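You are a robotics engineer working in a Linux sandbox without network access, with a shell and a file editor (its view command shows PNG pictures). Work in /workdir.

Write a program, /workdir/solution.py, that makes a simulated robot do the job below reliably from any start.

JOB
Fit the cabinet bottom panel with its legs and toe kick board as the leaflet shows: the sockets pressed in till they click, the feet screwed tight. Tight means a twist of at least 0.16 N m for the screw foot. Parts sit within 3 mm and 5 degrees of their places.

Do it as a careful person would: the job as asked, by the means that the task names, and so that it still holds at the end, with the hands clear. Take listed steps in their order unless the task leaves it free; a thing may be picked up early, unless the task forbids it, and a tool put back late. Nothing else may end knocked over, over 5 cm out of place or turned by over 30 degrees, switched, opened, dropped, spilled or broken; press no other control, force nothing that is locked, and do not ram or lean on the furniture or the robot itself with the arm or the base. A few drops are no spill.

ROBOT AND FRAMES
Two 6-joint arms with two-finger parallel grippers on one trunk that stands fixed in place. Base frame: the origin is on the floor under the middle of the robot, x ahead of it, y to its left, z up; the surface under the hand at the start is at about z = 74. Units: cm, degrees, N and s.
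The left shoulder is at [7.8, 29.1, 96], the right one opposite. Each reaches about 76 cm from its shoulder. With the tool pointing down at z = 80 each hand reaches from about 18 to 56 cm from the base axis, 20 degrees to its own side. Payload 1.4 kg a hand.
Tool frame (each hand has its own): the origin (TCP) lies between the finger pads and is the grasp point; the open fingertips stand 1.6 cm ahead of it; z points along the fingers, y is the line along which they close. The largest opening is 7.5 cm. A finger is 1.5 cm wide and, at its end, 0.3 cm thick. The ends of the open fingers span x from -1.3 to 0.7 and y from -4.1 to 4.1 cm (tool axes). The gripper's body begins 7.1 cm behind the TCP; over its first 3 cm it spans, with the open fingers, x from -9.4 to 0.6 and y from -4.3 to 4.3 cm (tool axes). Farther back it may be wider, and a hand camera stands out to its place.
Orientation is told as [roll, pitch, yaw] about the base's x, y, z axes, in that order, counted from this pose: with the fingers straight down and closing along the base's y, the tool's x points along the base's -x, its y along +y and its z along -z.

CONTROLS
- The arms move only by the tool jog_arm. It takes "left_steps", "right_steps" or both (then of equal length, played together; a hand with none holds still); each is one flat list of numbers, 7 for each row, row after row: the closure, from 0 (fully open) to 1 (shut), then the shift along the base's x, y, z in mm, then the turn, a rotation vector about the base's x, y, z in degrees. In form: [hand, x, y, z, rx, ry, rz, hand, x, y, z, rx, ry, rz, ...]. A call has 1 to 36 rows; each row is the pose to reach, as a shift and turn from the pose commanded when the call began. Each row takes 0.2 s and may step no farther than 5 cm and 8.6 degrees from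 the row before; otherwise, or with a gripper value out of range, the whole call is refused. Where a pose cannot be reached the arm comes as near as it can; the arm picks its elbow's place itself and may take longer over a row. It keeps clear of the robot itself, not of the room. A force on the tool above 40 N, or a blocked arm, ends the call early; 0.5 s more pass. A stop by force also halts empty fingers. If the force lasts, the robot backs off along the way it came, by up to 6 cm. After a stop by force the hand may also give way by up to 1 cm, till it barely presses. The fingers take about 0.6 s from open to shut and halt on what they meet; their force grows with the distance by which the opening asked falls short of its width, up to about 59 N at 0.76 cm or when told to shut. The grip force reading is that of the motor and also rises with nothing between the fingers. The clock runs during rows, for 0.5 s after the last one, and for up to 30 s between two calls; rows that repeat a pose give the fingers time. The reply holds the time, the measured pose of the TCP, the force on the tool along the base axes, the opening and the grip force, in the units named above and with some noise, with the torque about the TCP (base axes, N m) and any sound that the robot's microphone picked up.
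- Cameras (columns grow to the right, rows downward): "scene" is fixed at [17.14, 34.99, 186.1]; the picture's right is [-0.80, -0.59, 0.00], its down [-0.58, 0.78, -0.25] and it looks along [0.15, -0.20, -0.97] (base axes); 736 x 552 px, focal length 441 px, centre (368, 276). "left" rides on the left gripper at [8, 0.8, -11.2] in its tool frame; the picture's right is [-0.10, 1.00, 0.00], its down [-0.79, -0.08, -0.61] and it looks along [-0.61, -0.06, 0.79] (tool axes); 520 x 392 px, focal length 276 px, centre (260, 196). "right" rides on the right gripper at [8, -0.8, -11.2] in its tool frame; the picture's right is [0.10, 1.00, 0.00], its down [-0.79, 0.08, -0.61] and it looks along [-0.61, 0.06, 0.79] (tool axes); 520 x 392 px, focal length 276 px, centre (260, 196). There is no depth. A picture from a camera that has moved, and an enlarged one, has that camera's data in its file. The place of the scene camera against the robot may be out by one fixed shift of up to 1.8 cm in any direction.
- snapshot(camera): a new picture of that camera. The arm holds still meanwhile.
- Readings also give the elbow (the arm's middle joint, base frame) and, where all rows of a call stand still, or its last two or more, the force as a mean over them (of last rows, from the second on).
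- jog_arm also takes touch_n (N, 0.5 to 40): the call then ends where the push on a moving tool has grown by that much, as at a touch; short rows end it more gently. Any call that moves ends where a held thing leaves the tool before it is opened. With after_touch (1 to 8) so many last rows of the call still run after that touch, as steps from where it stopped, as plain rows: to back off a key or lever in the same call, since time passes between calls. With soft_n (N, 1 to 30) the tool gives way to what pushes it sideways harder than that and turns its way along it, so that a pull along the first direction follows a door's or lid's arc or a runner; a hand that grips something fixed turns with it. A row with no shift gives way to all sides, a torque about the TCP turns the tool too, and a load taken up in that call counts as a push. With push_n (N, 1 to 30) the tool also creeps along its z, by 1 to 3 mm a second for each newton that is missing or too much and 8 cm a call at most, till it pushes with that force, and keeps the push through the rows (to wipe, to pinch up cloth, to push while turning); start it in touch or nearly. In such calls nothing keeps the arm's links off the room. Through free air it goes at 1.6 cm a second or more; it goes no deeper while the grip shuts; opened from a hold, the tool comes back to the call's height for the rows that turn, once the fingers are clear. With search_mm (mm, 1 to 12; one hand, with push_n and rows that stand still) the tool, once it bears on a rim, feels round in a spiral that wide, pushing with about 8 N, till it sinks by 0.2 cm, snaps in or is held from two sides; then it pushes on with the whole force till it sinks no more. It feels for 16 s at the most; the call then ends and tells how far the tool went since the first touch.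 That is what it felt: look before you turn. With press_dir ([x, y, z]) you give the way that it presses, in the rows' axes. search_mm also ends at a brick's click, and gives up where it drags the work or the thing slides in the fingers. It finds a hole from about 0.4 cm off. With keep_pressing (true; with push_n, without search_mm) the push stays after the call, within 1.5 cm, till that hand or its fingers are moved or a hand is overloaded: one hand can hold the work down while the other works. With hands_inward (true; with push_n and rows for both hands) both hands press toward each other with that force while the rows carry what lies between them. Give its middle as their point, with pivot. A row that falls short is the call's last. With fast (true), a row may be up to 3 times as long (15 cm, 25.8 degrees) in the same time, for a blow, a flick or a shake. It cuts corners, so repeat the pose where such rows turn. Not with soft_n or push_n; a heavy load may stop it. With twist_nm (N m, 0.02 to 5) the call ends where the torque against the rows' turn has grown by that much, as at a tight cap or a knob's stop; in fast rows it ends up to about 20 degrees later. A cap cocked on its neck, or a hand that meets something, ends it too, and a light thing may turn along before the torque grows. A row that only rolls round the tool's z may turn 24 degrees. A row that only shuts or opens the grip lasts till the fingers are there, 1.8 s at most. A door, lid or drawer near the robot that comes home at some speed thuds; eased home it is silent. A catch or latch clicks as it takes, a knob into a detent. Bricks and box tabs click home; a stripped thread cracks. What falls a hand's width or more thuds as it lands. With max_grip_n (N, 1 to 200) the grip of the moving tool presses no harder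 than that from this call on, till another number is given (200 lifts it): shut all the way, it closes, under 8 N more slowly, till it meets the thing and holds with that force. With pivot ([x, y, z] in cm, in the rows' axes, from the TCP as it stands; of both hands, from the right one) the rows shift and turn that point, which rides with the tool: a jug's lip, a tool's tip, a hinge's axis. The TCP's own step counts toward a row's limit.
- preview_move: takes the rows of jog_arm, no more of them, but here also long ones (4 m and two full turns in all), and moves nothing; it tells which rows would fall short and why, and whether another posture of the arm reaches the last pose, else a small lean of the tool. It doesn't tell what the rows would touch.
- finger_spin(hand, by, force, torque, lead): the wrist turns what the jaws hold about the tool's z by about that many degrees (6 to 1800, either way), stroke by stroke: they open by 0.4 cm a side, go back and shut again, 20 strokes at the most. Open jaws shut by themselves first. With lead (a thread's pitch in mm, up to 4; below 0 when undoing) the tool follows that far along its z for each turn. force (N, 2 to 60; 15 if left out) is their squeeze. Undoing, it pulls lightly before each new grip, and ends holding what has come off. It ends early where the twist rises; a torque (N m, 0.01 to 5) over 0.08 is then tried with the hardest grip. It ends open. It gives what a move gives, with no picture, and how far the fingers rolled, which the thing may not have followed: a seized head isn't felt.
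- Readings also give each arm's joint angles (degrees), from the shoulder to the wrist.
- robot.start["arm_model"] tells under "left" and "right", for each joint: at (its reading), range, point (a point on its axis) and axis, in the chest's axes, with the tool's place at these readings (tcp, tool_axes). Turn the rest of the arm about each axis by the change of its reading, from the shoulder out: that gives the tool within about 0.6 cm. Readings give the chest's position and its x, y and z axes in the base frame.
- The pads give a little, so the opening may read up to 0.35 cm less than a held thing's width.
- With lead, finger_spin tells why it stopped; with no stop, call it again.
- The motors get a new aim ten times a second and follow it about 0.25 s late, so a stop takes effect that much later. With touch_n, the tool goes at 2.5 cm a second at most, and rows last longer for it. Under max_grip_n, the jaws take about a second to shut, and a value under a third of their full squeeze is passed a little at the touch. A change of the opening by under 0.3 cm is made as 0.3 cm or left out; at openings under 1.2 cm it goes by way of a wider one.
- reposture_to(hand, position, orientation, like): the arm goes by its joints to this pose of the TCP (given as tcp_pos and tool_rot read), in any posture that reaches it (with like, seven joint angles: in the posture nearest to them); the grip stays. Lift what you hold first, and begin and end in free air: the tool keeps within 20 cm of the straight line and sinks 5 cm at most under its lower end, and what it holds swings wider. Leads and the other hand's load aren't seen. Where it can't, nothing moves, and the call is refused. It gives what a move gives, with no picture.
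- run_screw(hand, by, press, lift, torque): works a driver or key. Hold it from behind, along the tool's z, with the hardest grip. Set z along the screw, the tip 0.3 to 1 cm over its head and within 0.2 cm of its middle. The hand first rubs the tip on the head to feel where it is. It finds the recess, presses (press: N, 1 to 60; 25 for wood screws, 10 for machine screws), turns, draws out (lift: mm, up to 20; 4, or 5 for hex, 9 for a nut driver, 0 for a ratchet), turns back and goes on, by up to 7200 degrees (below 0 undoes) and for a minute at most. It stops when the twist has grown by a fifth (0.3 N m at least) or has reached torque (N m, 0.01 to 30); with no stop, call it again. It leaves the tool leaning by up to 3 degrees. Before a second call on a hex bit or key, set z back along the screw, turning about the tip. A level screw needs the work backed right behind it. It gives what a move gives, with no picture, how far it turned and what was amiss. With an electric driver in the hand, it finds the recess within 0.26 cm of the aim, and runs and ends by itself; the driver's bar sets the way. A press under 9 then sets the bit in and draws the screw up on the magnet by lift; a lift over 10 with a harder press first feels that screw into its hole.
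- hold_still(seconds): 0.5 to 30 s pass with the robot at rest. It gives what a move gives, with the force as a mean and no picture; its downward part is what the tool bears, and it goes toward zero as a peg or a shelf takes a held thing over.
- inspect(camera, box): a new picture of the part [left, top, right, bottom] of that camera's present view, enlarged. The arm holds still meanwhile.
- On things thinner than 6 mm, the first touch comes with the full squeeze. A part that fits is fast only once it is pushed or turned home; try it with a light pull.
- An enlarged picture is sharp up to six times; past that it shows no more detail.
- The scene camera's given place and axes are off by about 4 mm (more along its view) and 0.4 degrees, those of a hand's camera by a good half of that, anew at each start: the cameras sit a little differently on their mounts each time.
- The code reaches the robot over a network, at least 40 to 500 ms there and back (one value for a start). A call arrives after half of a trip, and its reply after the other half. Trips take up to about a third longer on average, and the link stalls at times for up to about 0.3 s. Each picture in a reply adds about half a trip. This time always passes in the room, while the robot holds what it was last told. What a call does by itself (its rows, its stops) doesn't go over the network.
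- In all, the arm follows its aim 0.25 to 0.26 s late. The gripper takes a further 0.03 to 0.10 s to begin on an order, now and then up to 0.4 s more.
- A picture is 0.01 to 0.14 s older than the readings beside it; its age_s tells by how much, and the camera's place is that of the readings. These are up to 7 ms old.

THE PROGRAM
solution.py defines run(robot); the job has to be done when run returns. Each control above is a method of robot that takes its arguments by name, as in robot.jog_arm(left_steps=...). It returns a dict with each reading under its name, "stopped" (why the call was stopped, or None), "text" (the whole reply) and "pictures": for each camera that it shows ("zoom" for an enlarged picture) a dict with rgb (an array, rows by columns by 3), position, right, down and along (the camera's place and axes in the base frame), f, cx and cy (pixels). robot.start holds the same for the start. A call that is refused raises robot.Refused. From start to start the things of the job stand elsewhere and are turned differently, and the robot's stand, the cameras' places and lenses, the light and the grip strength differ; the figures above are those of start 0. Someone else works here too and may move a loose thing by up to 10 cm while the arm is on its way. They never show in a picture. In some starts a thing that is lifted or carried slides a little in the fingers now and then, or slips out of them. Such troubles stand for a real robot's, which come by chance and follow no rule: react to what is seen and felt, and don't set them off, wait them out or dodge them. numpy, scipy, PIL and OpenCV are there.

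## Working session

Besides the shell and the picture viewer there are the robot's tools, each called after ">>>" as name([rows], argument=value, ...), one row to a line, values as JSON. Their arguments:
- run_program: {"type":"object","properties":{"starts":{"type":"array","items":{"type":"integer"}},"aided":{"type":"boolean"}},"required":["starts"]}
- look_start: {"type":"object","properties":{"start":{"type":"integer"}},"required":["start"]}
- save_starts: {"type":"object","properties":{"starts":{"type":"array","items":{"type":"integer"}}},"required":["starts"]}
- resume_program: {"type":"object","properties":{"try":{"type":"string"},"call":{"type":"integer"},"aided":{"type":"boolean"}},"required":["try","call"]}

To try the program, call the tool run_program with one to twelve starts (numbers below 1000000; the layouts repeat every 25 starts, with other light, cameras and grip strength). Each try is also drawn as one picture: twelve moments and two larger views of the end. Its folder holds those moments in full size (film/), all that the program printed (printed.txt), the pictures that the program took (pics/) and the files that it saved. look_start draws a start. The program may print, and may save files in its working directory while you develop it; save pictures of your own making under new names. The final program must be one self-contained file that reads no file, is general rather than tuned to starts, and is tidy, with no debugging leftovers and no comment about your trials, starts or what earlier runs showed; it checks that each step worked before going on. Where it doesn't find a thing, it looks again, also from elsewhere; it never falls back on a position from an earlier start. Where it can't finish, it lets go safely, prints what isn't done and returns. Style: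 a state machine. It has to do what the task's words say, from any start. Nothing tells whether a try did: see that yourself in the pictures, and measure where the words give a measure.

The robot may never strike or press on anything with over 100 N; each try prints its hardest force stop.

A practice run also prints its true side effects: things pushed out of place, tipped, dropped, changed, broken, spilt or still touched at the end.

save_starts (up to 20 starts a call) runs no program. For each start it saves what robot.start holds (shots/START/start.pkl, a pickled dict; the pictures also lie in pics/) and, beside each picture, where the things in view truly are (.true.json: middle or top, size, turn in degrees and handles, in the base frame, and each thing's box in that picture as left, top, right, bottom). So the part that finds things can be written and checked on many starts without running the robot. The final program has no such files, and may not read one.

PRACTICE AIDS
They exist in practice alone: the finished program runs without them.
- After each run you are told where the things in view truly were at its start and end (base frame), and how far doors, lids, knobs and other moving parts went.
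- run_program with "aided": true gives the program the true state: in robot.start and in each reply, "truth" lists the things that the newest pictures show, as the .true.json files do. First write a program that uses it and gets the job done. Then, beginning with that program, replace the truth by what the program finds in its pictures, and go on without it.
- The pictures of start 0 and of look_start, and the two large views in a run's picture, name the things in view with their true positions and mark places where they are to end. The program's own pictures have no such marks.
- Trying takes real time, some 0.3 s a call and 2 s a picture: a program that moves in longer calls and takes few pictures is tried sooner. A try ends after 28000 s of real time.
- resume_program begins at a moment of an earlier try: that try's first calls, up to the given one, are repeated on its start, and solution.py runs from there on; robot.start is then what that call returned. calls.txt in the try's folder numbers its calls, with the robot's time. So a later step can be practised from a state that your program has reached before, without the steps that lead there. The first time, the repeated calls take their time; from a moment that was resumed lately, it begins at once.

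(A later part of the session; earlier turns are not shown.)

```bash
cd /workdir && ls && wc -l src/*.py dev/*.py && cat src/00_head.py src/10_geometry.py src/20_shapes.py
```

```text
__pycache__
dev
pics
runs
shots
solution.py
src
start0
tmp
    17 src/00_head.py
    76 src/10_geometry.py
    94 src/20_shapes.py
    66 src/25_parts.py
   183 src/30_vision.py
   225 src/40_arm.py
   212 src/50_plan.py
   133 src/60_survey.py
   112 dev/base0.py
    60 dev/cal1.py
    31 dev/cal2.py
    40 dev/dbg.py
    42 dev/dims.py
    15 dev/dims2.py
    29 dev/dims3.py
    24 dev/e1.py
    30 dev/e2.py
    33 dev/e3.py
    18 dev/e4.py
    16 dev/e5.py
    15 dev/fing.py
    11 dev/fr.py
    10 dev/fr2.py
     5 dev/guard.py
    20 dev/kin0.py
    27 dev/lib.py
    26 dev/m_panel.py
     9 dev/t1.py
    10 dev/t_ik.py
    85 dev/x0.py
    39 dev/x1.py
    19 dev/x2.py
    31 dev/x3.py
    11 dev/x4.py
    35 dev/x5.py
  1809 total
"""Fits the cabinet bottom panel with its sockets, legs, clips, feet and toe kick board.

Units: cm, degrees, N.  Poses are 4 x 4 matrices in the base frame.
"""
import itertools
from collections import namedtuple

import cv2
import numpy as np
from scipy.ndimage import map_coordinates
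from scipy.optimize import least_squares
from scipy.spatial import ConvexHull
from scipy.spatial.transform import Rotation

TABLE_Z = 74.0
PANEL_Z = TABLE_Z + 1.8
UP = np.array([0.0, 0.0, 1.0])


# ---------------------------------------------------------------- geometry

def rot(vector):
    """Rotation matrices from rotation vectors."""
    vector = np.asarray(vector, float)
    return Rotation.from_rotvec(vector.reshape(-1, 3), degrees=True).as_matrix().reshape(vector.shape + (3,))


def rot_about(axis, angle):
    return rot(np.asarray(angle, float)[..., None] * np.eye(3)['xyz'.index(axis)])


def rotvec(matrix):
    return Rotation.from_matrix(matrix).as_rotvec(degrees=True)


def pose(place=(0, 0, 0), axes=np.eye(3)):
    place, axes = np.asarray(place, float), np.asarray(axes, float)
    out = np.zeros(np.broadcast_shapes(place.shape[:-1], axes.shape[:-2]) + (4, 4))
    out[..., :3, :3], out[..., :3, 3], out[..., 3, 3] = axes, place, 1
    return out


def turn(axis, angle):
    return pose(axes=rot_about(axis, angle))


def inv(frame):
    return np.linalg.inv(frame)


def apply(frame, points):
    """Points of a frame (or of each of several frames) in the outer frame."""
    points = np.asarray(points, float)
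    if frame.ndim == 2:
        return points @ frame[:3, :3].T + frame[:3, 3]
    return points @ frame[..., :3, :3].swapaxes(-1, -2) + frame[..., None, :3, 3]


def shifted(frame, shift):
    return pose(shift) @ frame


def nudged(frame, step):
    """A pose shifted by step[:3] and turned about its own origin by step[3:]."""
    return pose(frame[:3, 3] + step[:3], rot(step[3:]) @ frame[:3, :3])


def step_between(start, end):
    return np.r_[end[:3, 3] - start[:3, 3], rotvec(end[:3, :3] @ start[:3, :3].T)]


def unit(vector):
    return vector / (np.linalg.norm(vector, axis=-1, keepdims=True) + 1e-12)


def norm(vector):
    return np.linalg.norm(vector, axis=-1)


def yaw_of(frame):
    return np.degrees(np.arctan2(frame[1, 0], frame[0, 0]))


def lean_of(frame):
    return np.degrees(np.arccos(np.clip(frame[2, 2], -1, 1)))


def wrapped(angle, period=360):
    return (angle + period / 2) % period - period / 2


def ramp(value, zero, one):
    return np.clip((value - zero) / (one - zero), 0, 1)


# ---------------------------------------------------------------- shapes

def circle(radius, x=0.0, y=0.0, sides=32):
    angle = (np.arange(sides) + 0.5) * 2 * np.pi / sides
    return np.c_[np.cos(angle), np.sin(angle)] * radius / np.cos(np.pi / sides) ** 0.5 + [x, y]


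def rectangle(length, width, x=0.0, y=0.0, corner=0.0):
    signs = np.array([[1, 1], [-1, 1], [-1, -1], [1, -1]])
    middles = signs * [length / 2 - corner, width / 2 - corner] + [x, y]
    return np.repeat(middles, 5, 0) + circle(corner, sides=20) if corner else middles


class Solid:
    """A convex outline drawn out from z = low to high, maybe tapered or with holes."""

    def __init__(self, outline, low, high, top=None, holes=()):
        top = outline if top is None else top
        self.low = np.c_[outline, np.full(len(outline), low)]
        self.high = np.c_[top, np.full(len(top), high)]
        self.corners = np.r_[self.low, self.high]
        self.sides = unit(np.cross(np.roll(self.low, -1, 0) - self.low, self.high - self.low))
        self.normals = np.r_[self.sides, [UP, -UP]]
        self.offsets = np.r_[(self.sides * self.low).sum(1), high, -low]
        self.holes = holes

    def edges(self):
        """Start, end and the normals of the two faces of every edge."""
        ups = np.tile(UP, (len(self.low), 1))
        yield self.low, np.roll(self.low, -1, 0), -ups, self.sides
        yield self.high, np.roll(self.high, -1, 0), ups, self.sides
        yield self.low, self.high, np.roll(self.sides, 1, 0), self.sides
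        for hole in self.holes:
            ups = np.tile(UP, (len(hole.low), 1))
            for rim, face, own in ((hole.high, ups, self.high), (hole.low, -ups, self.low)):
                if abs(rim[0, 2] - own[0, 2]) < 1e-3:
                    yield rim, np.roll(rim, -1, 0), face, -hole.sides

    def span(self, eye, rays):
        """Where rays from the eye enter and leave the solid."""
        slope = rays @ self.normals.T
        at = (self.offsets - self.normals @ eye) / np.where(abs(slope) < 1e-9, 1e-9, slope)
        return np.where(slope < 0, at, 0).max(1), np.where(slope >= 0, at, 1e6).min(1)

    def thickness(self, eye, rays, reach):
        """How much material the rays pass within their reach."""
        enter, leave = self.span(eye, rays)
        leave = np.minimum(leave, reach)
        total = np.maximum(leave - enter, 0)
        for hole in self.holes:
            start, end = hole.span(eye, rays)
            total -= np.maximum(np.minimum(end, leave) - np.maximum(start, enter), 0)
        return total


class Shape:
    """Solids of one colour, with sample points along their edges."""

    def __init__(self, colour, solids, spacing=0.25):
        self.colour, self.solids = colour, solids
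        self.corners = np.concatenate([solid.corners for solid in solids])
        self.middle = (self.corners.min(0) + self.corners.max(0)) / 2
        self.size = np.ptp(self.corners, axis=0)
        start, end, first, second = map(np.concatenate, zip(*(e for solid in solids for e in solid.edges())))
        count = np.maximum(np.round(norm(end - start) / spacing), 1).astype(int)
        edge = np.repeat(np.arange(len(count)), count)
        share = np.concatenate([(np.arange(n) + 0.5) / n for n in count])
        self.points = start[edge] + share[:, None] * (end - start)[edge]
        self.tangents = unit(end - start)[edge]
        self.first, self.second = first[edge], second[edge]
        self.creased = (self.first * self.second).sum(1) < 0.6

    def blocks(self, eye, points, reach):
        rays = unit(points - eye)
        return sum(solid.thickness(eye, rays, reach) for solid in self.solids) > 0.008

    def seen_from(self, eye):
        """Visible edge points, their outward directions, and which of them lie on the outline."""
        rays = unit(self.points - eye)
        first, second = (self.first * rays).sum(1) < 0, (self.second * rays).sum(1) < 0
        keep = np.flatnonzero((first != second) | (first & second & self.creased))
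        keep = keep[~self.blocks(eye, self.points[keep], norm(self.points[keep] - eye) - 0.03)]
        points = self.points[keep]
        outward = unit(np.cross(self.tangents[keep], rays[keep]))
        outward *= np.sign((outward * (self.first + self.second)[keep]).sum(1))[:, None]
        return points, outward, ~self.blocks(eye, points + 0.1 * outward, 1e6)

    def resting(self, axes, place):
        """The pose with these axes, its middle over place and its lowest point at place's height."""
        frame = pose(axes=axes)
        corners = apply(frame, self.corners)
        return shifted(frame, np.asarray(place) - np.r_[apply(frame, self.middle)[:2], corners[:, 2].min()])
```

```bash
cd /workdir && cat src/25_parts.py src/30_vision.py
```

```text
FRONT_X, REAR_X, LEG_Y, PEG_X, EYE_X, PIN_Y = -4.8, 7.0, 10.5, 1.8, 3.5, 1.9
STATIONS = [(x, y) for x in (REAR_X, FRONT_X) for y in (LEG_Y, -LEG_Y)]

PANEL = Shape('white', [Solid(rectangle(22, 30), -0.01, 0, holes=[
    Solid(outline, -0.01, 0) for outline in [np.array([[-9.42, 0], [-6.85, -1.8], [-6.85, 1.8]])]
    + [circle(0.54, x, y + peg, 12) for x, y in STATIONS for peg in (-PEG_X, PEG_X)]])], 0.6)
SOCKET = Shape('black', [Solid(rectangle(5.6, 4.4, corner=0.8), 1.0, 1.8),
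                         Solid(circle(1.95), 1.8, 3.6, holes=[Solid(rectangle(1.9, 1.9), 1.9, 3.6)])]
               + [Solid(circle(0.5, x, sides=16), 0.1, 1.0) for x in (-PEG_X, PEG_X)])
LEG = Shape('black', [Solid(rectangle(1.8, 1.8), 0, 1.6),
                      Solid(circle(1.5), 1.6, 7.6, holes=[Solid(circle(0.92, sides=24), 5.0, 7.6)])])
CLIP = Shape('orange', [Solid(circle(2.0), 0, 1.6, holes=[Solid(circle(1.55), 0, 1.6)]),
                        Solid(circle(0.9, EYE_X, sides=24), 0, 1.6, holes=[Solid(circle(0.45, EYE_X, sides=16), 0, 1.6)]),
                        Solid(rectangle(0.8, 0.8, 2.3), 0, 1.6)])
FOOT = Shape('grey', [Solid(circle(0.87, sides=16), 0, 1.85), Solid(circle(2.35), 1.85, 3.17),
                      Solid(circle(2.35), 3.17, 3.3, circle(2.2))])
BOARD = Shape('brown', [Solid(rectangle(30, 1.2), 0, 9.6)], 0.6)


def fingertips(width):
    """The ends of both fingers in the tool frame."""
    return Shape('black', [Solid(rectangle(3.7, 0.95, -1.25, side * (width / 2 + 0.475)), -2.0, 1.5,
                                 rectangle(1.1, 0.3, 0.05, side * (width / 2 + 0.15))) for side in (1, -1)])


def gripper_body(width):
    """The roots of the fingers and the rails in the tool frame."""
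    roots = [Solid(rectangle(10, 2.5, -4.4, side * (width / 2 + 1.25)), -5.1, -2.0,
                   rectangle(3.8, 1.0, -1.3, side * (width / 2 + 0.5))) for side in (1, -1)]
    return Shape('black', roots + [Solid(rectangle(10, width + 5, -4.4), -6.8, -5.1),
                                   Solid(rectangle(10, 8.8, -4.4), -11, -6.3)], 5)


SOCKET_HOLDER = Shape('pink', [Solid(rectangle(15, 16.5), 0, 1.8, holes=[
    Solid(circle(0.55, x, y + peg, 12), 0.8, 1.8) for x in (-4, 4) for y in (-4.25, 4.25) for peg in (-PEG_X, PEG_X)])], 0.6)
LEG_HOLDER = Shape('pink', [Solid(rectangle(29, 15), 0, 1.8, holes=[
    Solid(outline, 0.2, 1.8) for y in (-4, 4) for outline in (
        circle(0.95, -11.7, y, 16), circle(0.95, -3.9, y, 16), rectangle(1.9, 1.9, 3.6, y), rectangle(1.9, 1.9, 10.6, y))])], 0.6)
BOARD_HOLDER = Shape('wood', [Solid(rectangle(14, 6), 0, 0.6)] + [
    Solid(rectangle(2.3, 2.3, x, y), 0.6, 2.4) for x in (-5.85, 5.85) for y in (-1.85, 1.85)], 0.6)
BRACKETS = Shape('black', [Solid(rectangle(1.5, 2.1, x, 1.65), 4.3, 5.4) for x in (-LEG_Y, LEG_Y)])
PINS = Shape('white', [Solid(circle(0.4, x, PIN_Y, 12), 2.8, 4.3) for x in (-LEG_Y, LEG_Y)])
SLAB = Shape('white', [Solid(rectangle(22.2, 30, -0.1), -1.8, 0)], 5)
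LEAFLET = Shape('white', [Solid(rectangle(0.3, 42), 0, 29.7)], 1)
STAND = Shape('black', [Solid(rectangle(24.4, 86, 4), 80, 89.5), Solid(circle(4, -2, sides=8), 89.5, 190)]
              + [Solid(circle(5.5, 6, y, 8), 89.5, 100) for y in (-30, 30)], 20)

# A way to hold a part: the width between the pads, the headings that fit (None: any), where along its x,
# the point of the pads that lies on its axis, how high that is at the least, how low the fingertips may reach.
Hold = namedtuple('Hold', 'width headings along pad height floor cost')
# A kind of part: how many, how far over its seat it is lined up, the leans at which it can rest, its holds.
Kind = namedtuple('Kind', 'name shape count rise leans holds')
TIP_PAD, MID_PAD = (-0.15, 0.9), (-0.5, 0.1)
SOCKETS = Kind('socket', SOCKET, 4, 1.8, [('x', 0), ('x', 30), ('x', 98), ('y', 115), ('x', 180)], [
    Hold(3.9, None, 0, TIP_PAD, 2.6, 2.0, 0), Hold(4.4, (0, 180), 0, TIP_PAD, 1.4, -9, 1.5)])
LEGS = Kind('leg', LEG, 4, 2.6, [('x', 0), ('x', 90), ('x', 180)], [
    Hold(3.0, None, 0, MID_PAD, 4.4, 0, 0), Hold(3.0, None, 0, MID_PAD, 6.0, 0, 0.4),
    Hold(3.0, None, 0, TIP_PAD, 4.2, 0, 0.6), Hold(3.0, None, 0, TIP_PAD, 6.2, 0, 0.9)])
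CLIPS = Kind('clip', CLIP, 2, 7.0, [('x', 0), ('x', 90)], [Hold(4.0, None, 0, TIP_PAD, 0.8, 0.2, 0)])
FEET = Kind('foot', FOOT, 4, 2.8, [('x', 0), ('x', 52), ('x', 90), ('x', 180)], [
    Hold(4.7, None, 0, MID_PAD, 2.55, -9, 0), Hold(4.7, None, 0, TIP_PAD, 2.55, 1.8, 0.2)])
BOARDS = Kind('board', BOARD, 1, 4.0, [('x', 0)], [
    Hold(1.2, (0, 180), along, (-1.0, -1.0), 8.4, 0, abs(along) / 2) for along in (0, -2.5, 2.5)])
KINDS = [SOCKETS, LEGS, CLIPS, FEET, BOARDS]


# ---------------------------------------------------------------- pictures

Fit = namedtuple('Fit', 'frame information support cover score')


class View:
    """One picture, the pose of its camera, and the colour that white has in it."""

    def __init__(self, picture, white=None, correction=np.eye(4)):
        axes = np.array([picture['right'], picture['down'], picture['along']], float).T
        self.frame = correction @ pose(picture['position'], Rotation.from_matrix(axes).as_matrix())
        self.focal, self.centre = picture['f'], np.array([picture['cx'], picture['cy']], float)
        self.rgb = np.asarray(picture['rgb'], np.float32)
        self.white = white
        self.hidden = np.zeros(self.rgb.shape[:2], np.uint8)
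        self._colours = {}

    @property
    def eye(self):
        return self.frame[:3, 3]

    def project(self, points):
        local = (np.asarray(points, float) - self.eye) @ self.frame[:3, :3]
        return self.centre + self.focal * local[..., :2] / np.maximum(local[..., 2:], 0.5)

    def lift(self, pixels, height):
        """Where the rays through these pixels pass a height."""
        flat = (np.asarray(pixels, float) - self.centre) / self.focal
        rays = flat @ self.frame[:3, :2].T + self.frame[:3, 2]
        return self.eye + rays * (height - self.eye[2]) / np.minimum(rays[..., 2:], -1e-3)

    def pixels_per_cm(self, point):
        return self.focal / max((point - self.eye) @ self.frame[:3, 2], 1.0)

    def shows(self, points, border=0):
        pixels = self.project(points)
        return ((pixels > border) & (pixels < np.array(self.hidden.shape[::-1]) - border)).all(-1)

    def box(self, point, span):
        """The part of the picture about span (cm) high round a point."""
        size = np.array(self.hidden.shape[::-1])
        half = size / 2 * np.clip(span * self.pixels_per_cm(point) / size[1], 1 / 6, 1)
        middle = np.clip(self.project(point), half, size - half)
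        return [int(round(edge)) for edge in np.r_[middle - half, middle + half]]

    def colour(self, name):
        """For each pixel, how much it looks like the named material."""
        if name not in self._colours:
            smooth = (cv2.GaussianBlur(self.rgb, (0, 0), 0.8) + 3) / (self.white + 3)
            red, green, blue = np.log(smooth).transpose(2, 0, 1)
            self._colours[name] = COLOURS[name](smooth.mean(-1), red - green, blue - green).astype(np.float32)
        return self._colours[name]

    def polygon(self, points, origin=(0, 0)):
        return cv2.convexHull(np.clip((self.project(points) - origin - 0.5) * 16, -1e6, 1e6).astype(np.int32))

    def paint(self, mask, shape, frame, origin=(0, 0)):
        """Marks what the shape covers in a mask whose corner lies at origin."""
        for solid in shape.solids:
            layer = cv2.fillConvexPoly(np.zeros_like(mask), self.polygon(apply(frame, solid.corners), origin), 1, shift=4)
            for hole in solid.holes:
                if hole.low[0, 2] <= solid.low[0, 2]:
                    near, far = (cv2.fillConvexPoly(np.zeros_like(mask), self.polygon(apply(frame, rim), origin), 1, shift=4)
                                 for rim in (hole.high, hole.low))
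                    layer[near & far > 0] = 0
            mask |= layer
        return mask

    def mask(self, things, grow=2):
        """The pixels that the robot or one of these (shape, pose) pairs hides."""
        mask = np.zeros_like(self.hidden)
        for shape, frame in things:
            if self.shows(apply(frame, shape.corners), -100).any():
                self.paint(mask, shape, frame)
        return cv2.dilate(mask, np.ones((2 * grow + 1,) * 2, np.uint8)) | self.hidden


COLOURS = {
    'white': lambda light, red, blue: ramp(light, 0.42, 0.6) * ramp(blue, -0.22, -0.12) * ramp(red, 0.2, 0.12),
    'black': lambda light, red, blue: ramp(light, 0.42, 0.3) * ramp(red - blue - 0.5 * ramp(light, 0.3, 0.08), 0.42, 0.22),
    'orange': lambda light, red, blue: ramp(red, 0.33, 0.48) * ramp(blue, -0.4, -0.6),
    'grey': lambda light, red, blue: ramp(red - blue, 0.3, 0.1) * ramp(light, 0.12, 0.22) * ramp(light, 0.85, 0.7),
    'brown': lambda light, red, blue: ramp(red, 0.22, 0.32) * ramp(light, 0.45, 0.33) * ramp(blue, -0.65, -0.5),
    'pink': lambda light, red, blue: ramp(red + 0.6 * blue, 0.02, 0.09) * ramp(light, 0.25, 0.35) * ramp(red, 0.45, 0.38),
}


def sample(image, pixels):
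    return map_coordinates(image, [pixels[..., 1] - 0.5, pixels[..., 0] - 0.5], order=1, mode='nearest')


def template(view, shape, frame):
    """The pixels that a shape covers, those in a band round it, and the corner of both."""
    band = max(2, round(0.25 * view.pixels_per_cm(apply(frame, shape.middle))))
    pixels = np.clip(view.project(apply(frame, shape.corners)), -400, 1100)
    origin = np.floor(pixels.min(0)).astype(int) - band - 1
    size = np.ceil(pixels.max(0)).astype(int) + band + 1 - origin
    inside = view.paint(np.zeros(size[::-1], np.uint8), shape, frame, origin)
    around = cv2.dilate(inside, cv2.getStructuringElement(cv2.MORPH_ELLIPSE, (2 * band + 1,) * 2)) - inside
    return inside.astype(np.float32), around.astype(np.float32), origin


def match(view, shape, frame, reach, hidden):
    """Slides a shape's outline over the picture, up to reach (cm) each way: best score and shift in pixels."""
    inside, around, origin = template(view, shape, frame)
    reach = int(reach * view.pixels_per_cm(apply(frame, shape.middle)))
    size = tuple(int(n) + 2 * reach for n in inside.shape[::-1])
    cut = np.float32([[1, 0, reach - origin[0]], [0, 1, reach - origin[1]]])
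    free = cv2.warpAffine((1 - hidden).astype(np.float32), cut, size, flags=cv2.INTER_NEAREST)
    colour = cv2.warpAffine(view.colour(shape.colour), cut, size, flags=cv2.INTER_NEAREST) * free
    inner, outer = (cv2.matchTemplate(colour, kernel, cv2.TM_CCORR)
                    / (0.9 * cv2.matchTemplate(free, kernel, cv2.TM_CCORR) + 0.1 * kernel.sum() + 1e-6)
                    for kernel in (inside, around))
    _, best, _, at = cv2.minMaxLoc(inner - 0.8 * outer)
    return best, np.array(at) - reach


def slid(view, shape, frame, shift):
    """The pose, moved at its height so that its picture moves by shift."""
    middle = apply(frame, shape.middle)
    return shifted(frame, view.lift(view.project(middle) + shift, middle[2]) - middle)


def find_edges(view, shape, frame, reach, hidden):
    """Pairs the shape's visible edge points with the steps in the picture near them."""
    points, outward, outline = shape.seen_from(apply(inv(frame), view.eye))
    pixels = view.project(apply(frame, points))
    normals = unit(view.project(apply(frame, points + 0.01 * outward)) - pixels)
    usable = view.shows(apply(frame, points), 3) & (sample(hidden, pixels) == 0)
    cover = usable[outline].mean() if outline.any() else 0.0
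    points, outline, pixels, normals = points[usable], outline[usable], pixels[usable], normals[usable]
    steps = np.arange(-reach - 2, reach + 2.1, 0.5)
    line = pixels[:, None] + steps[:, None] * normals[:, None]
    along = 0.7 * normals[:, None, ::-1] * [1, -1]
    profile = np.stack([sample(view.rgb[..., c], line + along) + sample(view.rgb[..., c], line - along)
                        for c in range(3)], -1) / 2
    slope = norm(profile[:, 5:-3] - profile[:, 3:-5]) / view.white.mean()
    own = sample(view.colour(shape.colour), line)
    before, after = own[:, :-8], own[:, 8:]
    fitting = np.where(outline[:, None], np.clip(before - after, 0, 1) + 0.15 * before, before * after)
    peak = (slope >= np.roll(slope, 1, 1)) & (slope >= np.roll(slope, -1, 1))
    peak[:, [0, -1]] = False
    merit = np.sqrt(slope) * fitting * peak * np.exp(-0.5 * (steps[4:-4] / reach) ** 2) * (sample(hidden, line[:, 4:-4]) == 0)
    row, best = np.arange(len(points)), np.clip(merit.argmax(1), 1, merit.shape[1] - 2)
    left, mid, right = (slope[row, best + k] for k in (-1, 0, 1))
    offset = steps[4:-4][best] + 0.5 * np.clip(0.5 * (left - right) / (left - 2 * mid + right - 1e-9), -1, 1)
    weight = ramp(mid, 0.015, 0.15) * ramp(fitting[row, best], 0.05, 0.4) * (merit[row, best] > 0)
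    return points, pixels + offset[:, None] * normals, normals, weight, outline, cover


def fit(view, shape, frame, spread, hidden=None, reach=0.5, axes=np.eye(3), expected=None):
    """Moves a pose till the shape's edges lie on those of the picture.

    spread: how far the pose may lie from the expected one, along and about the given axes.
    """
    hidden = view.hidden if hidden is None else hidden
    centred = pose(shape.middle)
    expected = (frame if expected is None else expected) @ centred
    both = np.kron(np.eye(2), axes)
    prior = both @ np.diag(1 / np.square(spread)) @ both.T
    scale = view.pixels_per_cm(apply(frame, shape.middle))
    reaches = np.round(np.geomspace(max(reach * scale, 3), 2, 5 if reach * scale > 5 else 3))
    for pixels in reaches:
        points, found, normals, strength, outline, cover = find_edges(view, shape, frame, pixels, hidden)
        if strength.sum() < 6:
            return Fit(frame, np.zeros((6, 6)), 0.0, cover, 0.0)
        tolerance = 0.22 * pixels
        for _ in range(4):
            world, middle = apply(frame, points), frame @ centred
            at = view.project(world)
            miss = ((found - at) * normals).sum(1)
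            local = np.c_[normals * view.focal, -(normals * (at - view.centre)).sum(1)]
            pull = local @ view.frame[:3, :3].T / ((world - view.eye) @ view.frame[:3, 2])[:, None]
            slopes = np.c_[pull, np.radians(np.cross(world - middle[:3, 3], pull))]
            weight = strength / (1 + (miss / tolerance) ** 2) / tolerance ** 2 * min(1, 60 / strength.sum())
            information = slopes.T @ (slopes * weight[:, None])
            step = np.linalg.solve(information + prior, slopes.T @ (weight * miss) - prior @ step_between(expected, middle))
            frame = nudged(middle, step) @ inv(centred)
    good = (abs(miss) < max(0.8, 0.06 * scale)) & (strength > 0.3)
    support = good[outline].mean() if outline.any() else 0.0
    return Fit(frame, information, support, cover, match(view, shape, frame, 0, hidden)[0])
```

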